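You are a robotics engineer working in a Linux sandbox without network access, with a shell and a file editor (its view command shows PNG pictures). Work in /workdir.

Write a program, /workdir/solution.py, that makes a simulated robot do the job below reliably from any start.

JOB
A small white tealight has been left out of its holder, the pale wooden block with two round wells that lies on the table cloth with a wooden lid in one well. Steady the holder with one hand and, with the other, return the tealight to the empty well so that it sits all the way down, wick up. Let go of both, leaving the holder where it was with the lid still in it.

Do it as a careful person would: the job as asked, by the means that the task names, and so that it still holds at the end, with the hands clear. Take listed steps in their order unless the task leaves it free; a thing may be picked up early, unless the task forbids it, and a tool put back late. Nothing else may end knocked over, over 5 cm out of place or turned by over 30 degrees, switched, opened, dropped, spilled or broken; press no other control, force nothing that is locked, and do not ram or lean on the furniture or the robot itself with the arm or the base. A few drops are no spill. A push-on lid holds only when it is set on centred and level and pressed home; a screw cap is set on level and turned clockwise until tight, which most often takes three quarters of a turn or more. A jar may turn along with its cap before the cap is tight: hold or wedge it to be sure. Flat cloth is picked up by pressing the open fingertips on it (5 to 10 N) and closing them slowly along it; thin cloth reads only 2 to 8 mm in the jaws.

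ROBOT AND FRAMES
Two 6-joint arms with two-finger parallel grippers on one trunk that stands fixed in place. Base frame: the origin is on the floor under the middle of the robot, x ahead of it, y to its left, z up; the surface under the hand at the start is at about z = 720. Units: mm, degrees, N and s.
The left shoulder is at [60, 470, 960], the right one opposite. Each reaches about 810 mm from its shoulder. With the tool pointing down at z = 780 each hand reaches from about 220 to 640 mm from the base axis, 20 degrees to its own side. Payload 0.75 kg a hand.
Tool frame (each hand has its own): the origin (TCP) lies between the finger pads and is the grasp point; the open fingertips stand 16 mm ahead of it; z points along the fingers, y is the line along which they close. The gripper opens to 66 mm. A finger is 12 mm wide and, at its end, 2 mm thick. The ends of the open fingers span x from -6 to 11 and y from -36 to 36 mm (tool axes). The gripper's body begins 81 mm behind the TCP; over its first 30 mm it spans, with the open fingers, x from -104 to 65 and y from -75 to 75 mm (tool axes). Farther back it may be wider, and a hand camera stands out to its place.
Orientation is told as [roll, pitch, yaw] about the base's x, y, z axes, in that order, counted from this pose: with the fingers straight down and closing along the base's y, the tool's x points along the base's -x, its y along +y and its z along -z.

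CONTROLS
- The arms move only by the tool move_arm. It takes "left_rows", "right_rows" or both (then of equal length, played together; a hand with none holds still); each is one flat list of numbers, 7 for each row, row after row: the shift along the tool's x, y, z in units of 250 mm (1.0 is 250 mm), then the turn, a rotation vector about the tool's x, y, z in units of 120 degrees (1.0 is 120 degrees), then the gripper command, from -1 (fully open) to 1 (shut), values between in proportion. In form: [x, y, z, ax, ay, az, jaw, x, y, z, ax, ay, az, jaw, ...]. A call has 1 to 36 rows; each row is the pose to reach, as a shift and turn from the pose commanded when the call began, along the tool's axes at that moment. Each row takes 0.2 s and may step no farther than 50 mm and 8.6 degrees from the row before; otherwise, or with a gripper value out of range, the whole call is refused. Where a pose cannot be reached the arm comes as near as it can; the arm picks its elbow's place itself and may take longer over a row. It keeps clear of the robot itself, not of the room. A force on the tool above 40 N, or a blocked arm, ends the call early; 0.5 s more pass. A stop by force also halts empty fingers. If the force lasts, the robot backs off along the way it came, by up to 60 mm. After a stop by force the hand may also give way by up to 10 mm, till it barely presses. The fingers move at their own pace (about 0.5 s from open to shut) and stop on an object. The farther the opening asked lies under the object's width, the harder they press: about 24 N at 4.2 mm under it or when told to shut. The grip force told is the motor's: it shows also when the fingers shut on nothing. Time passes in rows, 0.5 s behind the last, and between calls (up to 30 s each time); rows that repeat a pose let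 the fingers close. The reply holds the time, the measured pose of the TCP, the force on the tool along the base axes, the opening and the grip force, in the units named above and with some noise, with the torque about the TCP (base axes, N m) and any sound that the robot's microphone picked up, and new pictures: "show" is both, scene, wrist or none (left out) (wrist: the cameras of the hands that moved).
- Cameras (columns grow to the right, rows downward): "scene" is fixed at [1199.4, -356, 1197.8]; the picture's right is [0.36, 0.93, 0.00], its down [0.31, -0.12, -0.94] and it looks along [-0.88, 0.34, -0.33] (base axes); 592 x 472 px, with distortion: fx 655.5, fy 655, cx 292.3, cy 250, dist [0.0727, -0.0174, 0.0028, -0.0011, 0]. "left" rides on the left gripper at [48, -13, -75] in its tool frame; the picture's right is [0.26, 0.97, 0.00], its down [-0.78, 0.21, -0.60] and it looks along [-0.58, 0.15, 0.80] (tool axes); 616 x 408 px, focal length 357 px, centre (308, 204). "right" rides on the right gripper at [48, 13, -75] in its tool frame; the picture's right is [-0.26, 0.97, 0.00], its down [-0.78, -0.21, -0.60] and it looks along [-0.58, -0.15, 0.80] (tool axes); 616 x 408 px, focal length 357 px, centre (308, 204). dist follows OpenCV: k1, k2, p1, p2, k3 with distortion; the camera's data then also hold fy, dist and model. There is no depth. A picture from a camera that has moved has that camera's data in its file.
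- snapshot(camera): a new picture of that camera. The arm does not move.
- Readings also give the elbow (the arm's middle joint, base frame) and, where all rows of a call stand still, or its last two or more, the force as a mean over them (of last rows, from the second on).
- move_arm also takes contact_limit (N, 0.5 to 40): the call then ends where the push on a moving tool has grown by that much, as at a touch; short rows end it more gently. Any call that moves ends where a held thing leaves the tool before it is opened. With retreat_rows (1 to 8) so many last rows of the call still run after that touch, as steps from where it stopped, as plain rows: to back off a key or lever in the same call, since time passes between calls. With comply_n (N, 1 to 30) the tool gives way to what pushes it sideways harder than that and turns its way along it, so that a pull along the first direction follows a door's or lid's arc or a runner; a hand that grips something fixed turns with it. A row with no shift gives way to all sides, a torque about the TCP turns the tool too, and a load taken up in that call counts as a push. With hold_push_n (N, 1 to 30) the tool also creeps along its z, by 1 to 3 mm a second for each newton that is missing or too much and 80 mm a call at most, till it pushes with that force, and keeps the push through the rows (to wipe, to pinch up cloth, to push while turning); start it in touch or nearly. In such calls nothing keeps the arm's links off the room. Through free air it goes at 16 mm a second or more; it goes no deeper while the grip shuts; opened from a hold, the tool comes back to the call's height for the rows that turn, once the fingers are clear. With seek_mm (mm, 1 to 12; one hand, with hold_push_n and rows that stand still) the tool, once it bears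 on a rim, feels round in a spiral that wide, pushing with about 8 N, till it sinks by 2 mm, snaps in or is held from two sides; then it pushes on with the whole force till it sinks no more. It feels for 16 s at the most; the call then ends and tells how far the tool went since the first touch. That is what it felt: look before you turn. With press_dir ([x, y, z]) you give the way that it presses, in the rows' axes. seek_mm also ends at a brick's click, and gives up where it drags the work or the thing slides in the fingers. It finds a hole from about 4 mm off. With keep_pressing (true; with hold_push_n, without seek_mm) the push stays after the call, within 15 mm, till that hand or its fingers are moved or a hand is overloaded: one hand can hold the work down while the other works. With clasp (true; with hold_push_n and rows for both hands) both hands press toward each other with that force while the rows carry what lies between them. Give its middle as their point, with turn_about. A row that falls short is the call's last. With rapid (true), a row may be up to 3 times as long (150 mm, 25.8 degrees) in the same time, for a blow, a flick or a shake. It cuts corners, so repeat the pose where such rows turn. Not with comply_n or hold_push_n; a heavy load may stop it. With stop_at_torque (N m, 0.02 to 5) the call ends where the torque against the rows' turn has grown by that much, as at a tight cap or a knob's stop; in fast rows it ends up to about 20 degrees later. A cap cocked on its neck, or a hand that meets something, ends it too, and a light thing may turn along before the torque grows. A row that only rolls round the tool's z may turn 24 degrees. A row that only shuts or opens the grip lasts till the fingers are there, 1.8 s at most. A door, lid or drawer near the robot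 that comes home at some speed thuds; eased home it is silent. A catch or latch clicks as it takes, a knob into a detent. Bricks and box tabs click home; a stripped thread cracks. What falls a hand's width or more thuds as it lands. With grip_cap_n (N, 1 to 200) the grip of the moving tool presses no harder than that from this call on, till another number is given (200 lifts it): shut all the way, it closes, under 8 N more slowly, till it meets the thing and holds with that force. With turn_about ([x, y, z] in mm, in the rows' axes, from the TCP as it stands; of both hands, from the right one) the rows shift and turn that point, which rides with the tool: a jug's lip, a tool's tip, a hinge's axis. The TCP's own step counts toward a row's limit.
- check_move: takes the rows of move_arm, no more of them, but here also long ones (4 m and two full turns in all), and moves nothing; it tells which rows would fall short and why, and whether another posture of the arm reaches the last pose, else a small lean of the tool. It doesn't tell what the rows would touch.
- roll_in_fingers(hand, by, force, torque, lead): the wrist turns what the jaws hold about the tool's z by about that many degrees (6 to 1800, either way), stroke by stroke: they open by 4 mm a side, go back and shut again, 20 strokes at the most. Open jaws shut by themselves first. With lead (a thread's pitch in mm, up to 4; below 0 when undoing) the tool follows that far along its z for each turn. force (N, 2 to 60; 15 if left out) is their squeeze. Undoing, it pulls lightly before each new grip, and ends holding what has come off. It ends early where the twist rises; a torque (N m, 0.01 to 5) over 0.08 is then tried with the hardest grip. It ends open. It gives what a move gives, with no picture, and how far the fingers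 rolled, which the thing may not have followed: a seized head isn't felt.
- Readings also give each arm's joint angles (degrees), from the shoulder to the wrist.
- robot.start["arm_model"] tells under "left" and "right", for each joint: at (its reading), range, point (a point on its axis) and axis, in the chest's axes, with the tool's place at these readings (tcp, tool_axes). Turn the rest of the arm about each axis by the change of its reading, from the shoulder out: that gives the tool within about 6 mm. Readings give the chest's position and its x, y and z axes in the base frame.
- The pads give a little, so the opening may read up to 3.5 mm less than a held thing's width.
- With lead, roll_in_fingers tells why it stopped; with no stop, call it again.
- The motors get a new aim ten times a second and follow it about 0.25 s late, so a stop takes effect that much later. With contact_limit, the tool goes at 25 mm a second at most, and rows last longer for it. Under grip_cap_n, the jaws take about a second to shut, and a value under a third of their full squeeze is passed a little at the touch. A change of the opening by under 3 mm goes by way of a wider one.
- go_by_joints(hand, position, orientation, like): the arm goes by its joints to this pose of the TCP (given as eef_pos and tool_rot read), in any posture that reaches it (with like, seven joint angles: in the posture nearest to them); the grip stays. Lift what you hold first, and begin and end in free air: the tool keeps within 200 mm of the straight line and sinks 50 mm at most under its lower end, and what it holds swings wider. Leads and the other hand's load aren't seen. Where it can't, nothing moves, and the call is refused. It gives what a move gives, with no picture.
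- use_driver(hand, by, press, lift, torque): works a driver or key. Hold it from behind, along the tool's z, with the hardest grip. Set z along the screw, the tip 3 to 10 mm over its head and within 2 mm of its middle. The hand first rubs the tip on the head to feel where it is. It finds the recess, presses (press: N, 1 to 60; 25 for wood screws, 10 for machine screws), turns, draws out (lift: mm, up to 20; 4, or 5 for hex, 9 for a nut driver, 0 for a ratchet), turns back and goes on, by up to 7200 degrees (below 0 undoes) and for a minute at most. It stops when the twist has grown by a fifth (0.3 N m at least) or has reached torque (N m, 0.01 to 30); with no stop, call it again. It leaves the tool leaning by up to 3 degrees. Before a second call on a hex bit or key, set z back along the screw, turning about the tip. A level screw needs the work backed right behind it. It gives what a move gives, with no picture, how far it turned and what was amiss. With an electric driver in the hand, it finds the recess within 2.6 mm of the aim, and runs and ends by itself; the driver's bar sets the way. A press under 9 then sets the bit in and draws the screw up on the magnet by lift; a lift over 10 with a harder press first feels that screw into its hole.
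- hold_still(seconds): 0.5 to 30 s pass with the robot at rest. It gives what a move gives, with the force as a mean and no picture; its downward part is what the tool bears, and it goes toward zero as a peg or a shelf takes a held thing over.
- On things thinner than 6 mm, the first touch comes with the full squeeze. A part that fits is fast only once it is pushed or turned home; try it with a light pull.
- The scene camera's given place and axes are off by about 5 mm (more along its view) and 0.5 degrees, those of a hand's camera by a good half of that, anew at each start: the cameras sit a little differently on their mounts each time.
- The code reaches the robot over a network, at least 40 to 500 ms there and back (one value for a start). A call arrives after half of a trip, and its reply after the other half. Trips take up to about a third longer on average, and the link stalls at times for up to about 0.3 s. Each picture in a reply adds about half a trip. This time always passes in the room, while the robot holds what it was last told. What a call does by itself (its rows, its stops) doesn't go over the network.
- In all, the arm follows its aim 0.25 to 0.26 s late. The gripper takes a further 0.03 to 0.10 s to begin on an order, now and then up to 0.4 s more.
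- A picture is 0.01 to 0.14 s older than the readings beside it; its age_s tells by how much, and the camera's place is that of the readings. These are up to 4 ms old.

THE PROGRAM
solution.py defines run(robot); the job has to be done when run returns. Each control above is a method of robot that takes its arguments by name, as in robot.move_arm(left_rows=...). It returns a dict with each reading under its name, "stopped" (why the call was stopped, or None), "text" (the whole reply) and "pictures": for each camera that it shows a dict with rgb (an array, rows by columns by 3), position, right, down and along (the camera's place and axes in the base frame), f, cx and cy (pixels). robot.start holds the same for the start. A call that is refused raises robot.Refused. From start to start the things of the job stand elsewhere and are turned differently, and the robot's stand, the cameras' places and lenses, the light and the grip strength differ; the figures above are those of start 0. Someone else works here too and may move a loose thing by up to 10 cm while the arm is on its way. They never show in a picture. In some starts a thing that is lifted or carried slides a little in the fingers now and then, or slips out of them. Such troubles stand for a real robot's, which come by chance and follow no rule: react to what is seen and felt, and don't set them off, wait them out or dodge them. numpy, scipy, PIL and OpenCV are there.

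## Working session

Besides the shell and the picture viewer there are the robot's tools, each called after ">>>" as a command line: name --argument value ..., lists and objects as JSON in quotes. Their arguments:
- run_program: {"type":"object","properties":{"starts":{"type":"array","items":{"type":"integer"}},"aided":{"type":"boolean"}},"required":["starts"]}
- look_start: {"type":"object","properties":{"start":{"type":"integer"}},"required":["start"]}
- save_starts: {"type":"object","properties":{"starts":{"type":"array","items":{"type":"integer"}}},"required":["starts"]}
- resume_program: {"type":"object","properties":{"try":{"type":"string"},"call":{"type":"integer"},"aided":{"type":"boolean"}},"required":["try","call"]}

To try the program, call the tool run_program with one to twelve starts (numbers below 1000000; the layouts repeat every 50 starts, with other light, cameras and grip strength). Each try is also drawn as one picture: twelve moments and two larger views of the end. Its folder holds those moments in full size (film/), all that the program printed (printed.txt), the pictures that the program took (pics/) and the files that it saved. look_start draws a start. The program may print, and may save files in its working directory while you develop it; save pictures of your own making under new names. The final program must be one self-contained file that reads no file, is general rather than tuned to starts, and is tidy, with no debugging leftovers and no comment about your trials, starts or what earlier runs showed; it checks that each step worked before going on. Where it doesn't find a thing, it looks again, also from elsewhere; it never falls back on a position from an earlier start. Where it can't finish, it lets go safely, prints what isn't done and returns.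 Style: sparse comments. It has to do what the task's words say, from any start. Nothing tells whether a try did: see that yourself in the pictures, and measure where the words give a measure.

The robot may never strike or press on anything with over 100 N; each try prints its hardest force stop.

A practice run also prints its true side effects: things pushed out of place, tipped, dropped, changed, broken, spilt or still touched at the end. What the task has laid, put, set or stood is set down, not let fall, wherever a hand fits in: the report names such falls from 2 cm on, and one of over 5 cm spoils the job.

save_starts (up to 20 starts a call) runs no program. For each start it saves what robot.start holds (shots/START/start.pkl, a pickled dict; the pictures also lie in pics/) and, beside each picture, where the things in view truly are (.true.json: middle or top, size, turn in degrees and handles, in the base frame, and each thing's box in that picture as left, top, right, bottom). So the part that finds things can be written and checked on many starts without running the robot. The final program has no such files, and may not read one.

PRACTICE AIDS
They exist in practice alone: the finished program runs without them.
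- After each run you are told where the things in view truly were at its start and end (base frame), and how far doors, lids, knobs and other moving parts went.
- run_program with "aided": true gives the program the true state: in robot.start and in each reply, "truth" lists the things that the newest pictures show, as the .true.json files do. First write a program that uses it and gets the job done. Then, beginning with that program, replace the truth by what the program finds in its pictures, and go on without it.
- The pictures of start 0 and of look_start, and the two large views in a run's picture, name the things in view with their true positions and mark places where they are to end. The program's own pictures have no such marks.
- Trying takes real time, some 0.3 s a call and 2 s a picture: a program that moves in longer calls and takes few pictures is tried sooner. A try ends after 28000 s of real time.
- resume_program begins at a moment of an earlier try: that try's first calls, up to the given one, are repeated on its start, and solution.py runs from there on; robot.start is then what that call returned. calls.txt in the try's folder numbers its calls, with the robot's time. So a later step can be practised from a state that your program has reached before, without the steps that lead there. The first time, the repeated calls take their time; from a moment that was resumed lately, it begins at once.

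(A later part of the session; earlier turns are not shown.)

>>> run_program --starts '[1076,1077,1078,1079,1080,1081,1082,1083,1084,1085,1086,1087]'

```text
start 1076: the program ran to its end; ended at 126 s after 47 calls; force stops 0; side effects: none; picture: runs/048_start1076/film.png
truly, at the start (base frame, mm): wooden holder block middle [420.0, 0.0, 736.0], turned -90.0 degrees; tealight middle [372.0, 215.0, 728.0], turned -175.0 degrees; block top [420.0, 21.0, 735.0], turned -90.0 degrees; round wooden lid middle [420.0, -22.0, 740.0], turned -90.0 degrees; felt waxing block middle [600.0, 230.0, 735.0], turned -98.0 degrees; beeswax block middle [650.0, -180.0, 732.0], turned -78.0 degrees; sanding block middle [670.0, -50.0, 735.0], turned -15.0 degrees; foil wrapping sheet middle [410.0, -400.0, 721.0], its own corners [[338.0, -305.0, 721.0], [324.0, -484.0, 720.0], [484.0, -495.0, 720.0], [495.0, -317.0, 721.0]], 100% lying open
truly, at the end (base frame, mm): wooden holder block middle [420.0, 0.0, 736.0], turned -90.0 degrees; tealight middle [420.0, 22.0, 743.0], turned 169.0 degrees; block top [420.0, 22.0, 735.0], turned -90.0 degrees; round wooden lid middle [420.0, -21.0, 740.0], turned -90.0 degrees; foil wrapping sheet middle [410.0, -400.0, 721.0], its own corners [[338.0, -305.0, 721.0], [324.0, -484.0, 720.0], [484.0, -495.0, 720.0], [495.0, -317.0, 721.0]], 100% lying open; beeswax block middle [650.0, -180.0, 732.0], turned -78.0 degrees; sanding block middle [670.0, -50.0, 735.0], turned -15.0 degrees
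Looking again: the tealight is no longer where it was
The tealight sits in its well.

start 1077: the program ran to its end; ended at 93 s after 36 calls; force stops 0; side effects: none; picture: runs/048_start1077/film.png
truly, at the start (base frame, mm): wooden holder block middle [470.0, -100.0, 736.0], turned -90.0 degrees; tealight middle [376.0, 83.0, 728.0], turned -64.0 degrees; block top [470.0, -79.0, 735.0], turned -90.0 degrees; round wooden lid middle [470.0, -122.0, 740.0], turned -90.0 degrees; felt waxing block middle [650.0, 130.0, 735.0], turned -98.0 degrees
truly, at the end (base frame, mm): wooden holder block middle [471.0, -99.0, 736.0], turned -90.0 degrees; tealight middle [471.0, -78.0, 743.0], turned -68.0 degrees; block top [471.0, -78.0, 735.0], turned -90.0 degrees; round wooden lid middle [472.0, -121.0, 740.0], turned -90.0 degrees; felt waxing block middle [650.0, 130.0, 735.0], turned -98.0 degrees
The tealight sits in its well.

start 1078: the program ran to its end; ended at 93 s after 37 calls; force stops 0; side effects: none; picture: runs/048_start1078/film.png
truly, at the start (base frame, mm): wooden holder block middle [470.0, -100.0, 736.0], turned -90.0 degrees; tealight middle [408.0, -67.0, 728.0], turned -106.0 degrees; block top [470.0, -79.0, 735.0], turned -90.0 degrees; round wooden lid middle [470.0, -122.0, 740.0], turned -90.0 degrees; foil wrapping sheet middle [460.0, -500.0, 721.0], its own corners [[388.0, -405.0, 721.0], [374.0, -584.0, 720.0], [534.0, -595.0, 720.0], [545.0, -417.0, 721.0]], 100% lying open; felt waxing block middle [650.0, 130.0, 735.0], turned -98.0 degrees; beeswax block middle [700.0, -280.0, 732.0], turned -78.0 degrees; sanding block middle [720.0, -150.0, 735.0], turned -15.0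 degrees
truly, at the end (base frame, mm): wooden holder block middle [470.0, -100.0, 736.0], turned -90.0 degrees; tealight middle [470.0, -79.0, 743.0], turned -102.0 degrees; block top [470.0, -79.0, 735.0], turned -90.0 degrees; round wooden lid middle [470.0, -121.0, 740.0], turned -91.0 degrees; foil wrapping sheet middle [460.0, -500.0, 721.0], its own corners [[388.0, -405.0, 721.0], [374.0, -584.0, 720.0], [534.0, -595.0, 720.0], [545.0, -417.0, 721.0]], 100% lying open; felt waxing block middle [650.0, 130.0, 735.0], turned -98.0 degrees; beeswax block middle [700.0, -280.0, 732.0], turned -78.0 degrees; sanding block middle [720.0, -150.0, 735.0], turned -15.0 degrees
The tealight sits in its well.

start 1079: the program ran to its end; ended at 87 s after 37 calls; force stops 0; side effects: none; picture: runs/048_start1079/film.png
truly, at the start (base frame, mm): wooden holder block middle [370.0, -50.0, 736.0], turned -90.0 degrees; tealight middle [293.0, -12.0, 728.0], turned -8.0 degrees; block top [370.0, -29.0, 735.0], turned -90.0 degrees; beeswax block middle [600.0, -230.0, 732.0], turned -78.0 degrees; round wooden lid middle [370.0, -72.0, 740.0], turned -90.0 degrees; foil wrapping sheet middle [360.0, -450.0, 721.0], its own corners [[288.0, -355.0, 721.0], [274.0, -534.0, 720.0], [434.0, -545.0, 720.0], [445.0, -367.0, 721.0]], 100% lying open; small carton middle [741.0, -427.0, 775.0], turned -87.0 degrees; sanding block middle [620.0, -100.0, 735.0], turned -15.0 degrees; felt waxing block middle [550.0, 180.0, 735.0], turned -98.0 degrees; low unfinished wooden box middle [674.0, -642.0, 806.0], turned -90.0 degrees; unfinished wooden box middle [752.0, -643.0, 823.0], turned -90.0 degrees
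truly, at the end (base frame, mm): wooden holder block middle [369.0, -49.0, 736.0], turned -90.0 degrees; tealight middle [369.0, -28.0, 743.0], turned -1.0 degrees; block top [370.0, -28.0, 735.0], turned -90.0 degrees; beeswax block middle [600.0, -230.0, 732.0], turned -78.0 degrees; foil wrapping sheet middle [360.0, -450.0, 721.0], its own corners [[288.0, -355.0, 721.0], [274.0, -534.0, 720.0], [434.0, -545.0, 720.0], [445.0, -367.0, 721.0]], 100% lying open; round wooden lid middle [370.0, -71.0, 740.0], turned -90.0 degrees; small carton middle [741.0, -427.0, 775.0], turned -87.0 degrees; sanding block middle [620.0, -100.0, 735.0], turned -15.0 degrees; low unfinished wooden box middle [674.0, -642.0, 806.0], turned -90.0 degrees; unfinished wooden box middle [752.0, -643.0, 823.0], turned -90.0 degrees; foil wrapping sheet middle [365.0, -670.0, 721.0], its own corners [[280.0, -585.0, 720.0], [290.0, -760.0, 723.0], [449.0, -755.0, 720.0], [440.0, -576.0, 720.0]], 100% lying open
The tealight sits in its well.

start 1080: the program ran to its end; ended at 107 s after 43 calls; force stops 0; side effects: none; picture: runs/048_start1080/film.png
truly, at the start (base frame, mm): wooden holder block middle [470.0, -50.0, 736.0], turned -90.0 degrees; tealight middle [410.0, 151.0, 728.0], turned 89.0 degrees; block top [470.0, -29.0, 735.0], turned -90.0 degrees; round wooden lid middle [470.0, -72.0, 740.0], turned -90.0 degrees; felt waxing block middle [650.0, 180.0, 735.0], turned -98.0 degrees
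truly, at the end (base frame, mm): wooden holder block middle [472.0, -50.0, 736.0], turned -90.0 degrees; tealight middle [472.0, -29.0, 743.0], turned 78.0 degrees; block top [471.0, -29.0, 735.0], turned -90.0 degrees; round wooden lid middle [471.0, -72.0, 740.0], turned -90.0 degrees; felt waxing block middle [650.0, 180.0, 735.0], turned -98.0 degrees; foil wrapping sheet middle [460.0, -450.0, 721.0], its own corners [[388.0, -355.0, 721.0], [374.0, -534.0, 720.0], [534.0, -545.0, 720.0], [545.0, -367.0, 721.0]], 100% lying open
Looking again: the tealight is no longer where it was
The tealight sits in its well.

start 1081: the program ran to its end; ended at 103 s after 37 calls; force stops 0; side effects: none; picture: runs/048_start1081/film.png
truly, at the start (base frame, mm): wooden holder block middle [470.0, 0.0, 736.0], turned -90.0 degrees; tealight middle [592.0, 150.0, 728.0], turned -80.0 degrees; block top [470.0, 21.0, 735.0], turned -90.0 degrees; round wooden lid middle [470.0, -22.0, 740.0], turned -90.0 degrees; felt waxing block middle [650.0, 230.0, 735.0], turned -98.0 degrees; foil wrapping sheet middle [460.0, -400.0, 721.0], its own corners [[388.0, -305.0, 721.0], [374.0, -484.0, 720.0], [534.0, -495.0, 720.0], [545.0, -317.0, 721.0]], 100% lying open
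truly, at the end (base frame, mm): wooden holder block middle [469.0, 0.0, 736.0], turned -91.0 degrees; tealight middle [469.0, 21.0, 743.0], turned -96.0 degrees; block top [470.0, 21.0, 735.0], turned -91.0 degrees; round wooden lid middle [469.0, -22.0, 740.0], turned -91.0 degrees; felt waxing block middle [650.0, 230.0, 735.0], turned -98.0 degrees; foil wrapping sheet middle [460.0, -400.0, 721.0], its own corners [[388.0, -305.0, 721.0], [374.0, -484.0, 720.0], [534.0, -495.0, 720.0], [545.0, -317.0, 721.0]], 100% lying open
truly, parts that move: inspection lamp switch slides from 0 (shut) to 2 (open) mm: -0 at the start, -0 to -0 on the way, -0 at the end
The tealight sits in its well.

start 1082: the program ran to its end; ended at 85 s after 36 calls; force stops 0; side effects: none; picture: runs/048_start1082/film.png
truly, at the start (base frame, mm): wooden holder block middle [470.0, 0.0, 736.0], turned -90.0 degrees; tealight middle [560.0, 68.0, 728.0], turned 177.0 degrees; block top [470.0, 21.0, 735.0], turned -90.0 degrees; round wooden lid middle [470.0, -22.0, 740.0], turned -90.0 degrees; foil wrapping sheet middle [460.0, -400.0, 721.0], its own corners [[388.0, -305.0, 721.0], [374.0, -484.0, 720.0], [534.0, -495.0, 720.0], [545.0, -317.0, 721.0]], 100% lying open; beeswax block middle [700.0, -180.0, 732.0], turned -78.0 degrees; felt waxing block middle [650.0, 230.0, 735.0], turned -98.0 degrees
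truly, at the end (base frame, mm): wooden holder block middle [468.0, 0.0, 736.0], turned -92.0 degrees; tealight middle [468.0, 22.0, 743.0], turned 161.0 degrees; block top [468.0, 21.0, 735.0], turned -92.0 degrees; round wooden lid middle [467.0, -22.0, 740.0], turned -91.0 degrees; foil wrapping sheet middle [460.0, -400.0, 721.0], its own corners [[388.0, -305.0, 721.0], [374.0, -484.0, 720.0], [534.0, -495.0, 720.0], [545.0, -317.0, 721.0]], 100% lying open; beeswax block middle [700.0, -180.0, 732.0], turned -78.0 degrees; felt waxing block middle [650.0, 230.0, 735.0], turned -98.0 degrees
The tealight sits in its well.

start 1083: the program ran to its end; ended at 97 s after 42 calls; force stops 0; side effects: none; picture: runs/048_start1083/film.png
truly, at the start (base frame, mm): wooden holder block middle [420.0, 0.0, 736.0], turned -90.0 degrees; tealight middle [407.0, 174.0, 728.0], turned -146.0 degrees; block top [420.0, 21.0, 735.0], turned -90.0 degrees; felt waxing block middle [600.0, 230.0, 735.0], turned -98.0 degrees; round wooden lid middle [420.0, -22.0, 740.0], turned -90.0 degrees
truly, at the end (base frame, mm): wooden holder block middle [423.0, 0.0, 736.0], turned -90.0 degrees; tealight middle [423.0, 21.0, 743.0], turned -156.0 degrees; block top [423.0, 21.0, 735.0], turned -90.0 degrees; felt waxing block middle [600.0, 230.0, 735.0], turned -98.0 degrees; round wooden lid middle [424.0, -22.0, 740.0], turned -90.0 degrees; foil wrapping sheet middle [410.0, -400.0, 721.0], its own corners [[338.0, -305.0, 721.0], [324.0, -484.0, 720.0], [484.0, -495.0, 720.0], [495.0, -317.0, 721.0]], 100% lying open
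The tealight sits in its well.

start 1084: the program ran to its end; ended at 85 s after 36 calls; force stops 0; side effects: none; picture: runs/048_start1084/film.png
truly, at the start (base frame, mm): wooden holder block middle [420.0, -50.0, 736.0], turned -90.0 degrees; tealight middle [500.0, 119.0, 728.0], turned -118.0 degrees; block top [420.0, -29.0, 735.0], turned -90.0 degrees; round wooden lid middle [420.0, -72.0, 740.0], turned -90.0 degrees; felt waxing block middle [600.0, 180.0, 735.0], turned -98.0 degrees; beeswax block middle [650.0, -230.0, 732.0], turned -78.0 degrees; foil wrapping sheet middle [410.0, -450.0, 721.0], its own corners [[338.0, -355.0, 721.0], [324.0, -534.0, 720.0], [484.0, -545.0, 720.0], [495.0, -367.0, 721.0]], 100% lying open; sanding block middle [670.0, -100.0, 735.0], turned -15.0 degrees
truly, at the end (base frame, mm): wooden holder block middle [420.0, -50.0, 736.0], turned -90.0 degrees; tealight middle [420.0, -29.0, 743.0], turned -132.0 degrees; block top [420.0, -29.0, 735.0], turned -90.0 degrees; round wooden lid middle [419.0, -72.0, 740.0], turned -90.0 degrees; felt waxing block middle [600.0, 180.0, 735.0], turned -98.0 degrees; beeswax block middle [650.0, -230.0, 732.0], turned -78.0 degrees; foil wrapping sheet middle [410.0, -450.0, 721.0], its own corners [[338.0, -355.0, 721.0], [324.0, -534.0, 720.0], [484.0, -545.0, 720.0], [495.0, -367.0, 721.0]], 100% lying open; sanding block middle [670.0, -100.0, 735.0], turned -15.0 degrees
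The tealight sits in its well.

start 1085: the program ran to its end; ended at 206 s after 89 calls; force stops 0; side effects: none; picture: runs/048_start1085/film.png
truly, at the start (base frame, mm): wooden holder block middle [470.0, -50.0, 736.0], turned -90.0 degrees; tealight middle [532.0, -21.0, 728.0], turned 25.0 degrees; block top [470.0, -29.0, 735.0], turned -90.0 degrees; round wooden lid middle [470.0, -72.0, 740.0], turned -90.0 degrees; felt waxing block middle [650.0, 180.0, 735.0], turned -98.0 degrees
truly, at the end (base frame, mm): wooden holder block middle [472.0, -50.0, 736.0], turned -89.0 degrees; tealight middle [472.0, -29.0, 743.0], turned 66.0 degrees; block top [472.0, -28.0, 735.0], turned -89.0 degrees; round wooden lid middle [473.0, -71.0, 740.0], turned -90.0 degrees; felt waxing block middle [650.0, 180.0, 735.0], turned -98.0 degrees
Looking again: the tealight sits badly in the fingers
The tealight sits in its well.

start 1086: the program ran to its end; ended at 144 s after 50 calls; force stops 0; side effects: none; picture: runs/048_start1086/film.png
truly, at the start (base frame, mm): wooden holder block middle [420.0, -50.0, 736.0], turned -90.0 degrees; tealight middle [306.0, 75.0, 728.0], turned 63.0 degrees; block top [420.0, -29.0, 735.0], turned -90.0 degrees; round wooden lid middle [420.0, -72.0, 740.0], turned -90.0 degrees; felt waxing block middle [600.0, 180.0, 735.0], turned -98.0 degrees; foil wrapping sheet middle [410.0, -450.0, 721.0], its own corners [[338.0, -355.0, 721.0], [324.0, -534.0, 720.0], [484.0, -545.0, 720.0], [495.0, -367.0, 721.0]], 100% lying open; beeswax block middle [650.0, -230.0, 732.0], turned -78.0 degrees; sanding block middle [670.0, -100.0, 735.0], turned -15.0 degrees
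truly, at the end (base frame, mm): wooden holder block middle [419.0, -50.0, 736.0], turned -91.0 degrees; tealight middle [420.0, -29.0, 743.0], turned 71.0 degrees; block top [420.0, -28.0, 735.0], turned -91.0 degrees; round wooden lid middle [419.0, -71.0, 740.0], turned -91.0 degrees; foil wrapping sheet middle [410.0, -450.0, 721.0], its own corners [[338.0, -355.0, 721.0], [324.0, -534.0, 720.0], [484.0, -545.0, 720.0], [495.0, -367.0, 721.0]], 100% lying open; beeswax block middle [650.0, -230.0, 732.0], turned -78.0 degrees; sanding block middle [670.0, -100.0, 735.0], turned -15.0 degrees
The tealight sits in its well.

start 1087: the program ran to its end; ended at 217 s after 78 calls; force stops 0; side effects: none; picture: runs/048_start1087/film.png
truly, at the start (base frame, mm): wooden holder block middle [226.0, -297.0, 736.0], turned -135.0 degrees; tealight middle [279.0, -115.0, 728.0], turned 14.0 degrees; block top [241.0, -282.0, 735.0], turned -135.0 degrees; sanding block middle [368.0, -509.0, 735.0], turned -60.0 degrees; round wooden lid middle [211.0, -312.0, 740.0], turned -135.0 degrees; felt waxing block middle [516.0, -262.0, 735.0], turned -143.0 degrees; inspection lamp middle [694.0, -467.0, 948.0], turned -105.0 degrees; inspection lamp switch middle [751.0, -531.0, 742.0], slid to -0.0 (shut 0.0, open 2.0)
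truly, at the end (base frame, mm): wooden holder block middle [231.0, -292.0, 736.0], turned -135.0 degrees; tealight middle [246.0, -277.0, 743.0], turned -5.0 degrees; block top [246.0, -277.0, 735.0], turned -135.0 degrees; sanding block middle [368.0, -509.0, 735.0], turned -60.0 degrees; round wooden lid middle [216.0, -308.0, 740.0], turned -134.0 degrees; felt waxing block middle [516.0, -262.0, 735.0], turned -143.0 degrees; inspection lamp middle [694.0, -467.0, 948.0], turned -105.0 degrees; inspection lamp switch middle [751.0, -531.0, 742.0], slid to -0.0 (shut 0.0, open 2.0)
truly, parts that move: inspection lamp switch slides from 0 (shut) to 2 (open) mm: -0 at the start, -0 to -0 on the way, -0 at the end
The tealight sits in its well.
```

View /workdir/runs/048_start1085/film.png

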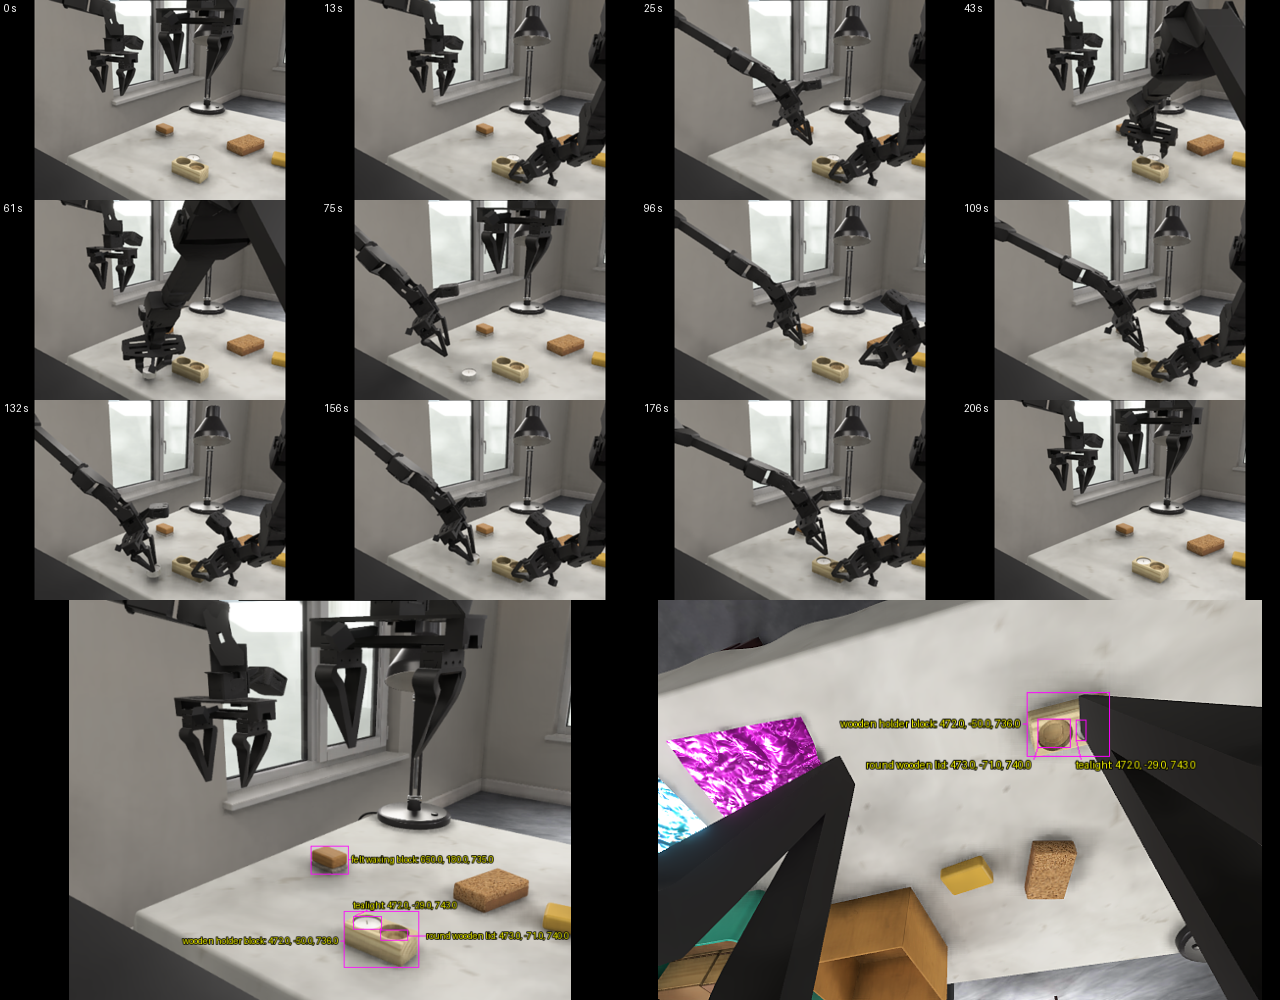

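View /workdir/runs/048_start1087/film.png

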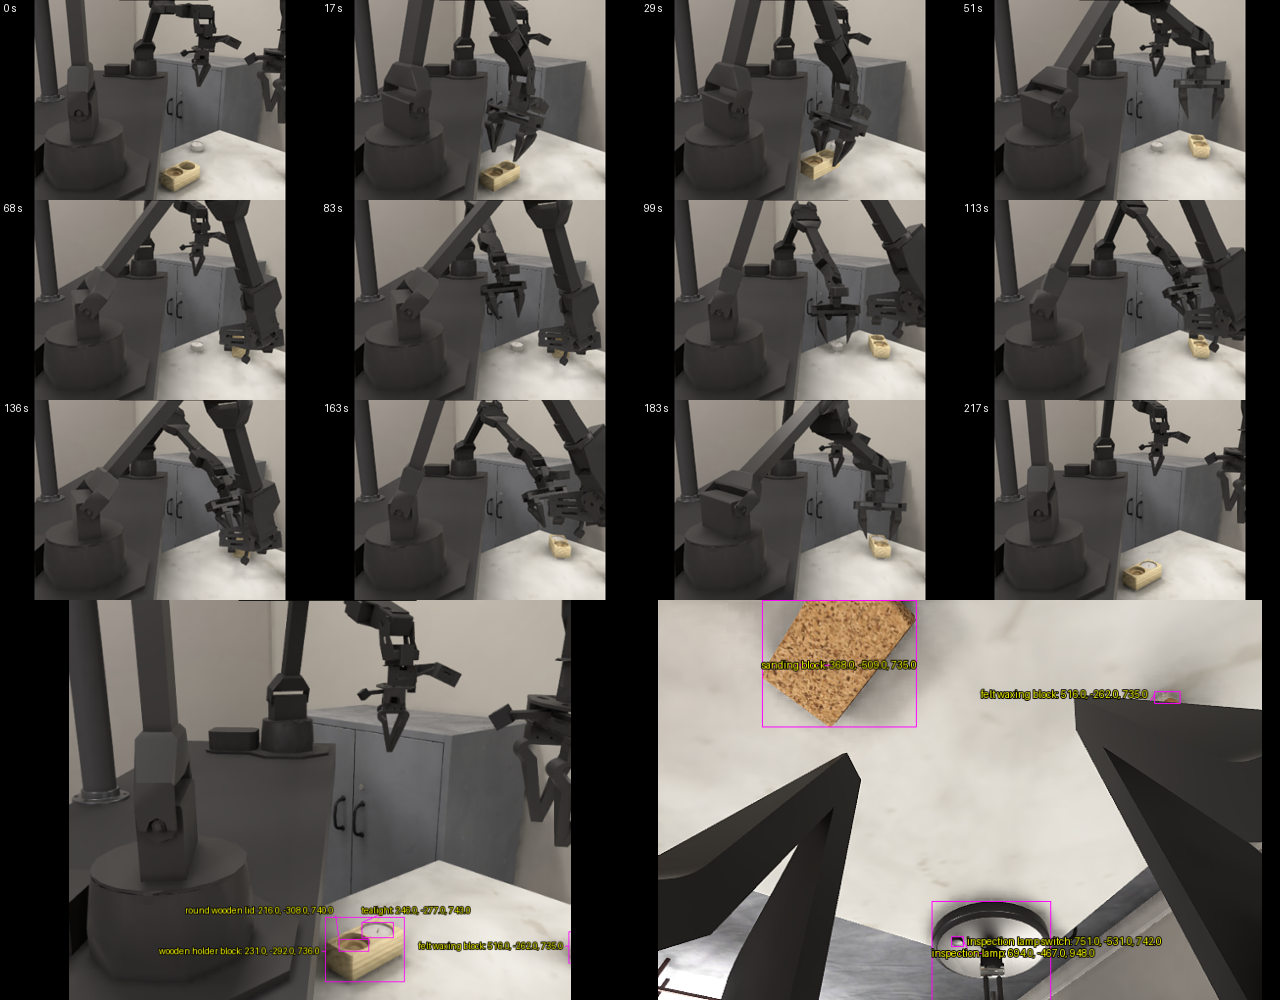

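>>> run_program --starts '[1088,1089,1090,1091,1092,1093,1094,1095,1096,1097,1098,1099]'

```text
start 1088: the program ran to its end; ended at 90 s after 36 calls; force stops 0; side effects: none; picture: runs/049_start1088/film.png
truly, at the start (base frame, mm): wooden holder block middle [370.0, -50.0, 736.0], turned -90.0 degrees; tealight middle [326.0, 92.0, 728.0], turned -141.0 degrees; block top [370.0, -29.0, 735.0], turned -90.0 degrees; round wooden lid middle [370.0, -72.0, 740.0], turned -90.0 degrees; felt waxing block middle [550.0, 180.0, 735.0], turned -98.0 degrees; beeswax block middle [600.0, -230.0, 732.0], turned -78.0 degrees; sanding block middle [620.0, -100.0, 735.0], turned -15.0 degrees; foil wrapping sheet middle [360.0, -450.0, 721.0], its own corners [[288.0, -355.0, 721.0], [274.0, -534.0, 720.0], [434.0, -545.0, 720.0], [445.0, -367.0, 721.0]], 100% lying open
truly, at the end (base frame, mm): wooden holder block middle [368.0, -49.0, 736.0], turned -90.0 degrees; tealight middle [367.0, -28.0, 743.0], turned -143.0 degrees; block top [368.0, -28.0, 735.0], turned -90.0 degrees; round wooden lid middle [368.0, -71.0, 740.0], turned -90.0 degrees; beeswax block middle [600.0, -230.0, 732.0], turned -78.0 degrees; sanding block middle [620.0, -100.0, 735.0], turned -15.0 degrees; foil wrapping sheet middle [360.0, -450.0, 721.0], its own corners [[288.0, -355.0, 721.0], [274.0, -534.0, 720.0], [434.0, -545.0, 720.0], [445.0, -367.0, 721.0]], 100% lying open
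The tealight sits in its well.

start 1089: the program ran to its end; ended at 96 s after 36 calls; force stops 0; side effects: none; picture: runs/049_start1089/film.png
truly, at the start (base frame, mm): wooden holder block middle [370.0, -50.0, 736.0], turned -90.0 degrees; tealight middle [314.0, 42.0, 728.0], turned -176.0 degrees; block top [370.0, -29.0, 735.0], turned -90.0 degrees; round wooden lid middle [370.0, -72.0, 740.0], turned -90.0 degrees; felt waxing block middle [550.0, 180.0, 735.0], turned -98.0 degrees; beeswax block middle [600.0, -230.0, 732.0], turned -78.0 degrees; sanding block middle [620.0, -100.0, 735.0], turned -15.0 degrees; foil wrapping sheet middle [360.0, -450.0, 721.0], its own corners [[288.0, -355.0, 721.0], [274.0, -534.0, 720.0], [434.0, -545.0, 720.0], [445.0, -367.0, 721.0]], 100% lying open
truly, at the end (base frame, mm): wooden holder block middle [369.0, -49.0, 736.0], turned -90.0 degrees; tealight middle [369.0, -28.0, 743.0], turned -177.0 degrees; block top [369.0, -28.0, 735.0], turned -90.0 degrees; round wooden lid middle [370.0, -71.0, 740.0], turned -90.0 degrees; beeswax block middle [600.0, -230.0, 732.0], turned -78.0 degrees; sanding block middle [620.0, -100.0, 735.0], turned -15.0 degrees; foil wrapping sheet middle [360.0, -450.0, 721.0], its own corners [[288.0, -355.0, 721.0], [274.0, -534.0, 720.0], [434.0, -545.0, 720.0], [445.0, -367.0, 721.0]], 100% lying open
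The tealight sits in its well.

start 1090: the program ran to its end; ended at 99 s after 44 calls; force stops 0; side effects: none; picture: runs/049_start1090/film.png
truly, at the start (base frame, mm): wooden holder block middle [420.0, -50.0, 736.0], turned -90.0 degrees; tealight middle [464.0, 128.0, 728.0], turned -91.0 degrees; block top [420.0, -29.0, 735.0], turned -90.0 degrees; round wooden lid middle [420.0, -72.0, 740.0], turned -90.0 degrees; felt waxing block middle [600.0, 180.0, 735.0], turned -98.0 degrees; beeswax block middle [650.0, -230.0, 732.0], turned -78.0 degrees; foil wrapping sheet middle [410.0, -450.0, 721.0], its own corners [[338.0, -355.0, 721.0], [324.0, -534.0, 720.0], [484.0, -545.0, 720.0], [495.0, -367.0, 721.0]], 100% lying open; sanding block middle [670.0, -100.0, 735.0], turned -15.0 degrees
truly, at the end (base frame, mm): wooden holder block middle [420.0, -50.0, 736.0], turned -90.0 degrees; tealight middle [420.0, -29.0, 743.0], turned -102.0 degrees; block top [420.0, -28.0, 735.0], turned -90.0 degrees; round wooden lid middle [420.0, -71.0, 740.0], turned -90.0 degrees; felt waxing block middle [600.0, 180.0, 735.0], turned -98.0 degrees; beeswax block middle [650.0, -230.0, 732.0], turned -78.0 degrees; foil wrapping sheet middle [410.0, -450.0, 721.0], its own corners [[338.0, -355.0, 721.0], [324.0, -534.0, 720.0], [484.0, -545.0, 720.0], [495.0, -367.0, 721.0]], 100% lying open; sanding block middle [670.0, -100.0, 735.0], turned -15.0 degrees
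The tealight sits in its well.

start 1091: the program ran to its end; ended at 89 s after 36 calls; force stops 0; side effects: none; picture: runs/049_start1091/film.png
truly, at the start (base frame, mm): wooden holder block middle [420.0, 0.0, 736.0], turned -90.0 degrees; tealight middle [471.0, 88.0, 728.0], turned 9.0 degrees; block top [420.0, 21.0, 735.0], turned -90.0 degrees; round wooden lid middle [420.0, -22.0, 740.0], turned -90.0 degrees; felt waxing block middle [600.0, 230.0, 735.0], turned -98.0 degrees; foil wrapping sheet middle [410.0, -400.0, 721.0], its own corners [[338.0, -305.0, 721.0], [324.0, -484.0, 720.0], [484.0, -495.0, 720.0], [495.0, -317.0, 721.0]], 100% lying open; beeswax block middle [650.0, -180.0, 732.0], turned -78.0 degrees; sanding block middle [670.0, -50.0, 735.0], turned -15.0 degrees
truly, at the end (base frame, mm): wooden holder block middle [419.0, 0.0, 736.0], turned -91.0 degrees; tealight middle [420.0, 22.0, 743.0], turned 1.0 degrees; block top [420.0, 22.0, 735.0], turned -91.0 degrees; round wooden lid middle [418.0, -21.0, 740.0], turned -91.0 degrees; felt waxing block middle [600.0, 230.0, 735.0], turned -98.0 degrees; foil wrapping sheet middle [410.0, -400.0, 721.0], its own corners [[338.0, -305.0, 721.0], [324.0, -484.0, 720.0], [484.0, -495.0, 720.0], [495.0, -317.0, 721.0]], 100% lying open; beeswax block middle [650.0, -180.0, 732.0], turned -78.0 degrees; sanding block middle [670.0, -50.0, 735.0], turned -15.0 degrees
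The tealight sits in its well.

start 1092: the program ran to its end; ended at 126 s after 52 calls; force stops 0; side effects: none; picture: runs/049_start1092/film.png
truly, at the start (base frame, mm): wooden holder block middle [370.0, -50.0, 736.0], turned -90.0 degrees; tealight middle [450.0, 10.0, 728.0], turned 57.0 degrees; block top [370.0, -29.0, 735.0], turned -90.0 degrees; round wooden lid middle [370.0, -72.0, 740.0], turned -90.0 degrees; felt waxing block middle [550.0, 180.0, 735.0], turned -98.0 degrees; beeswax block middle [600.0, -230.0, 732.0], turned -78.0 degrees; sanding block middle [620.0, -100.0, 735.0], turned -15.0 degrees; foil wrapping sheet middle [360.0, -450.0, 721.0], its own corners [[288.0, -355.0, 721.0], [274.0, -534.0, 720.0], [434.0, -545.0, 720.0], [445.0, -367.0, 721.0]], 100% lying open
truly, at the end (base frame, mm): wooden holder block middle [370.0, -51.0, 736.0], turned -90.0 degrees; tealight middle [370.0, -30.0, 743.0], turned 42.0 degrees; block top [370.0, -29.0, 735.0], turned -90.0 degrees; round wooden lid middle [370.0, -72.0, 740.0], turned -90.0 degrees; felt waxing block middle [550.0, 180.0, 735.0], turned -98.0 degrees; beeswax block middle [600.0, -230.0, 732.0], turned -78.0 degrees; sanding block middle [620.0, -100.0, 735.0], turned -15.0 degrees; foil wrapping sheet middle [360.0, -450.0, 721.0], its own corners [[288.0, -355.0, 721.0], [274.0, -534.0, 720.0], [434.0, -545.0, 720.0], [445.0, -367.0, 721.0]], 100% lying open
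Looking again: the tealight is no longer where it was
The tealight sits in its well.

start 1093: the program ran to its end; ended at 89 s after 37 calls; force stops 0; side effects: none; picture: runs/049_start1093/film.png
truly, at the start (base frame, mm): wooden holder block middle [470.0, -50.0, 736.0], turned -90.0 degrees; tealight middle [501.0, 80.0, 728.0], turned 176.0 degrees; block top [470.0, -29.0, 735.0], turned -90.0 degrees; round wooden lid middle [470.0, -72.0, 740.0], turned -90.0 degrees; felt waxing block middle [650.0, 180.0, 735.0], turned -98.0 degrees
truly, at the end (base frame, mm): wooden holder block middle [470.0, -50.0, 736.0], turned -90.0 degrees; tealight middle [470.0, -29.0, 743.0], turned 167.0 degrees; block top [470.0, -28.0, 735.0], turned -90.0 degrees; round wooden lid middle [470.0, -72.0, 740.0], turned -89.0 degrees
The tealight sits in its well.

start 1094: the program ran to its end; ended at 169 s after 67 calls; force stops 0; side effects: none; picture: runs/049_start1094/film.png
truly, at the start (base frame, mm): wooden holder block middle [420.0, -50.0, 736.0], turned -90.0 degrees; tealight middle [540.0, 20.0, 728.0], turned 86.0 degrees; block top [420.0, -29.0, 735.0], turned -90.0 degrees; round wooden lid middle [420.0, -72.0, 740.0], turned -90.0 degrees; foil wrapping sheet middle [410.0, -450.0, 721.0], its own corners [[338.0, -355.0, 721.0], [324.0, -534.0, 720.0], [484.0, -545.0, 720.0], [495.0, -367.0, 721.0]], 100% lying open; beeswax block middle [650.0, -230.0, 732.0], turned -78.0 degrees; sanding block middle [670.0, -100.0, 735.0], turned -15.0 degrees; felt waxing block middle [600.0, 180.0, 735.0], turned -98.0 degrees
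truly, at the end (base frame, mm): wooden holder block middle [423.0, -50.0, 736.0], turned -89.0 degrees; tealight middle [422.0, -29.0, 743.0], turned 81.0 degrees; block top [422.0, -28.0, 735.0], turned -89.0 degrees; round wooden lid middle [424.0, -71.0, 740.0], turned -89.0 degrees; foil wrapping sheet middle [410.0, -450.0, 721.0], its own corners [[338.0, -355.0, 721.0], [324.0, -534.0, 720.0], [484.0, -545.0, 720.0], [495.0, -367.0, 721.0]], 100% lying open; beeswax block middle [650.0, -230.0, 732.0], turned -78.0 degrees; sanding block middle [670.0, -100.0, 735.0], turned -15.0 degrees; felt waxing block middle [600.0, 180.0, 735.0], turned -98.0 degrees
Looking again: the tealight is no longer where it was
The tealight sits in its well.

start 1095: the program ran to its end; ended at 92 s after 39 calls; force stops 0; side effects: none; picture: runs/049_start1095/film.png
truly, at the start (base frame, mm): wooden holder block middle [370.0, -50.0, 736.0], turned -90.0 degrees; tealight middle [289.0, 125.0, 728.0], turned 169.0 degrees; block top [370.0, -29.0, 735.0], turned -90.0 degrees; round wooden lid middle [370.0, -72.0, 740.0], turned -90.0 degrees; felt waxing block middle [550.0, 180.0, 735.0], turned -98.0 degrees; sanding block middle [620.0, -100.0, 735.0], turned -15.0 degrees; beeswax block middle [600.0, -230.0, 732.0], turned -78.0 degrees
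truly, at the end (base frame, mm): wooden holder block middle [370.0, -50.0, 736.0], turned -89.0 degrees; tealight middle [370.0, -29.0, 743.0], turned 170.0 degrees; block top [370.0, -28.0, 735.0], turned -89.0 degrees; round wooden lid middle [370.0, -71.0, 740.0], turned -89.0 degrees; felt waxing block middle [550.0, 180.0, 735.0], turned -98.0 degrees; sanding block middle [620.0, -100.0, 735.0], turned -15.0 degrees; beeswax block middle [600.0, -230.0, 732.0], turned -78.0 degrees
The tealight sits in its well.

start 1096: the program ran to its end; ended at 108 s after 45 calls; force stops 0; side effects: none; picture: runs/049_start1096/film.png
truly, at the start (base frame, mm): wooden holder block middle [470.0, -50.0, 736.0], turned -90.0 degrees; tealight middle [544.0, 158.0, 728.0], turned -87.0 degrees; block top [470.0, -29.0, 735.0], turned -90.0 degrees; round wooden lid middle [470.0, -72.0, 740.0], turned -90.0 degrees; felt waxing block middle [650.0, 180.0, 735.0], turned -98.0 degrees; beeswax block middle [700.0, -230.0, 732.0], turned -78.0 degrees; sanding block middle [720.0, -100.0, 735.0], turned -15.0 degrees; foil wrapping sheet middle [460.0, -450.0, 721.0], its own corners [[388.0, -355.0, 721.0], [374.0, -534.0, 720.0], [534.0, -545.0, 720.0], [545.0, -367.0, 721.0]], 100% lying open
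truly, at the end (base frame, mm): wooden holder block middle [471.0, -49.0, 736.0], turned -90.0 degrees; tealight middle [471.0, -28.0, 743.0], turned -101.0 degrees; block top [471.0, -28.0, 735.0], turned -90.0 degrees; round wooden lid middle [471.0, -71.0, 740.0], turned -90.0 degrees; felt waxing block middle [650.0, 180.0, 735.0], turned -98.0 degrees; beeswax block middle [700.0, -230.0, 732.0], turned -78.0 degrees; sanding block middle [720.0, -100.0, 735.0], turned -15.0 degrees; foil wrapping sheet middle [460.0, -450.0, 721.0], its own corners [[388.0, -355.0, 721.0], [374.0, -534.0, 720.0], [534.0, -545.0, 720.0], [545.0, -367.0, 721.0]], 100% lying open
Looking again: the tealight is no longer where it was
The tealight sits in its well.

start 1097: the program ran to its end; ended at 85 s after 36 calls; force stops 0; side effects: none; picture: runs/049_start1097/film.png
truly, at the start (base frame, mm): wooden holder block middle [370.0, -50.0, 736.0], turned -90.0 degrees; tealight middle [296.0, -11.0, 728.0], turned -63.0 degrees; block top [370.0, -29.0, 735.0], turned -90.0 degrees; round wooden lid middle [370.0, -72.0, 740.0], turned -90.0 degrees; felt waxing block middle [550.0, 180.0, 735.0], turned -98.0 degrees; beeswax block middle [600.0, -230.0, 732.0], turned -78.0 degrees; sanding block middle [620.0, -100.0, 735.0], turned -15.0 degrees; foil wrapping sheet middle [360.0, -450.0, 721.0], its own corners [[288.0, -355.0, 721.0], [274.0, -534.0, 720.0], [434.0, -545.0, 720.0], [445.0, -367.0, 721.0]], 100% lying open
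truly, at the end (base frame, mm): wooden holder block middle [371.0, -49.0, 736.0], turned -90.0 degrees; tealight middle [371.0, -28.0, 743.0], turned -55.0 degrees; block top [371.0, -28.0, 735.0], turned -90.0 degrees; round wooden lid middle [371.0, -71.0, 740.0], turned -90.0 degrees; beeswax block middle [600.0, -230.0, 732.0], turned -78.0 degrees; sanding block middle [620.0, -100.0, 735.0], turned -15.0 degrees; foil wrapping sheet middle [360.0, -450.0, 721.0], its own corners [[288.0, -355.0, 721.0], [274.0, -534.0, 720.0], [434.0, -545.0, 720.0], [445.0, -367.0, 721.0]], 100% lying open
The tealight sits in its well.

start 1098: the program ran to its end; ended at 112 s after 44 calls; force stops 0; side effects: none; picture: runs/049_start1098/film.png
truly, at the start (base frame, mm): wooden holder block middle [470.0, 0.0, 736.0], turned -90.0 degrees; tealight middle [500.0, 198.0, 728.0], turned -7.0 degrees; block top [470.0, 21.0, 735.0], turned -90.0 degrees; round wooden lid middle [470.0, -22.0, 740.0], turned -90.0 degrees; felt waxing block middle [650.0, 230.0, 735.0], turned -98.0 degrees
truly, at the end (base frame, mm): wooden holder block middle [470.0, 0.0, 736.0], turned -90.0 degrees; tealight middle [471.0, 21.0, 743.0], turned -17.0 degrees; block top [470.0, 21.0, 735.0], turned -90.0 degrees; round wooden lid middle [471.0, -22.0, 740.0], turned -89.0 degrees; felt waxing block middle [650.0, 230.0, 735.0], turned -98.0 degrees
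Looking again: the tealight is no longer where it was
The tealight sits in its well.

start 1099: the program ran to its end; ended at 91 s after 33 calls; force stops 0; side effects: none; picture: runs/049_start1099/film.png
truly, at the start (base frame, mm): wooden holder block middle [470.0, -50.0, 736.0], turned -90.0 degrees; tealight middle [438.0, 160.0, 728.0], turned -146.0 degrees; block top [470.0, -29.0, 735.0], turned -90.0 degrees; round wooden lid middle [470.0, -72.0, 740.0], turned -90.0 degrees; felt waxing block middle [650.0, 180.0, 735.0], turned -98.0 degrees
truly, at the end (base frame, mm): wooden holder block middle [470.0, -50.0, 736.0], turned -90.0 degrees; tealight middle [471.0, -28.0, 743.0], turned -156.0 degrees; block top [470.0, -28.0, 735.0], turned -90.0 degrees; round wooden lid middle [470.0, -71.0, 740.0], turned -90.0 degrees; felt waxing block middle [650.0, 180.0, 735.0], turned -98.0 degrees
The tealight sits in its well.
```

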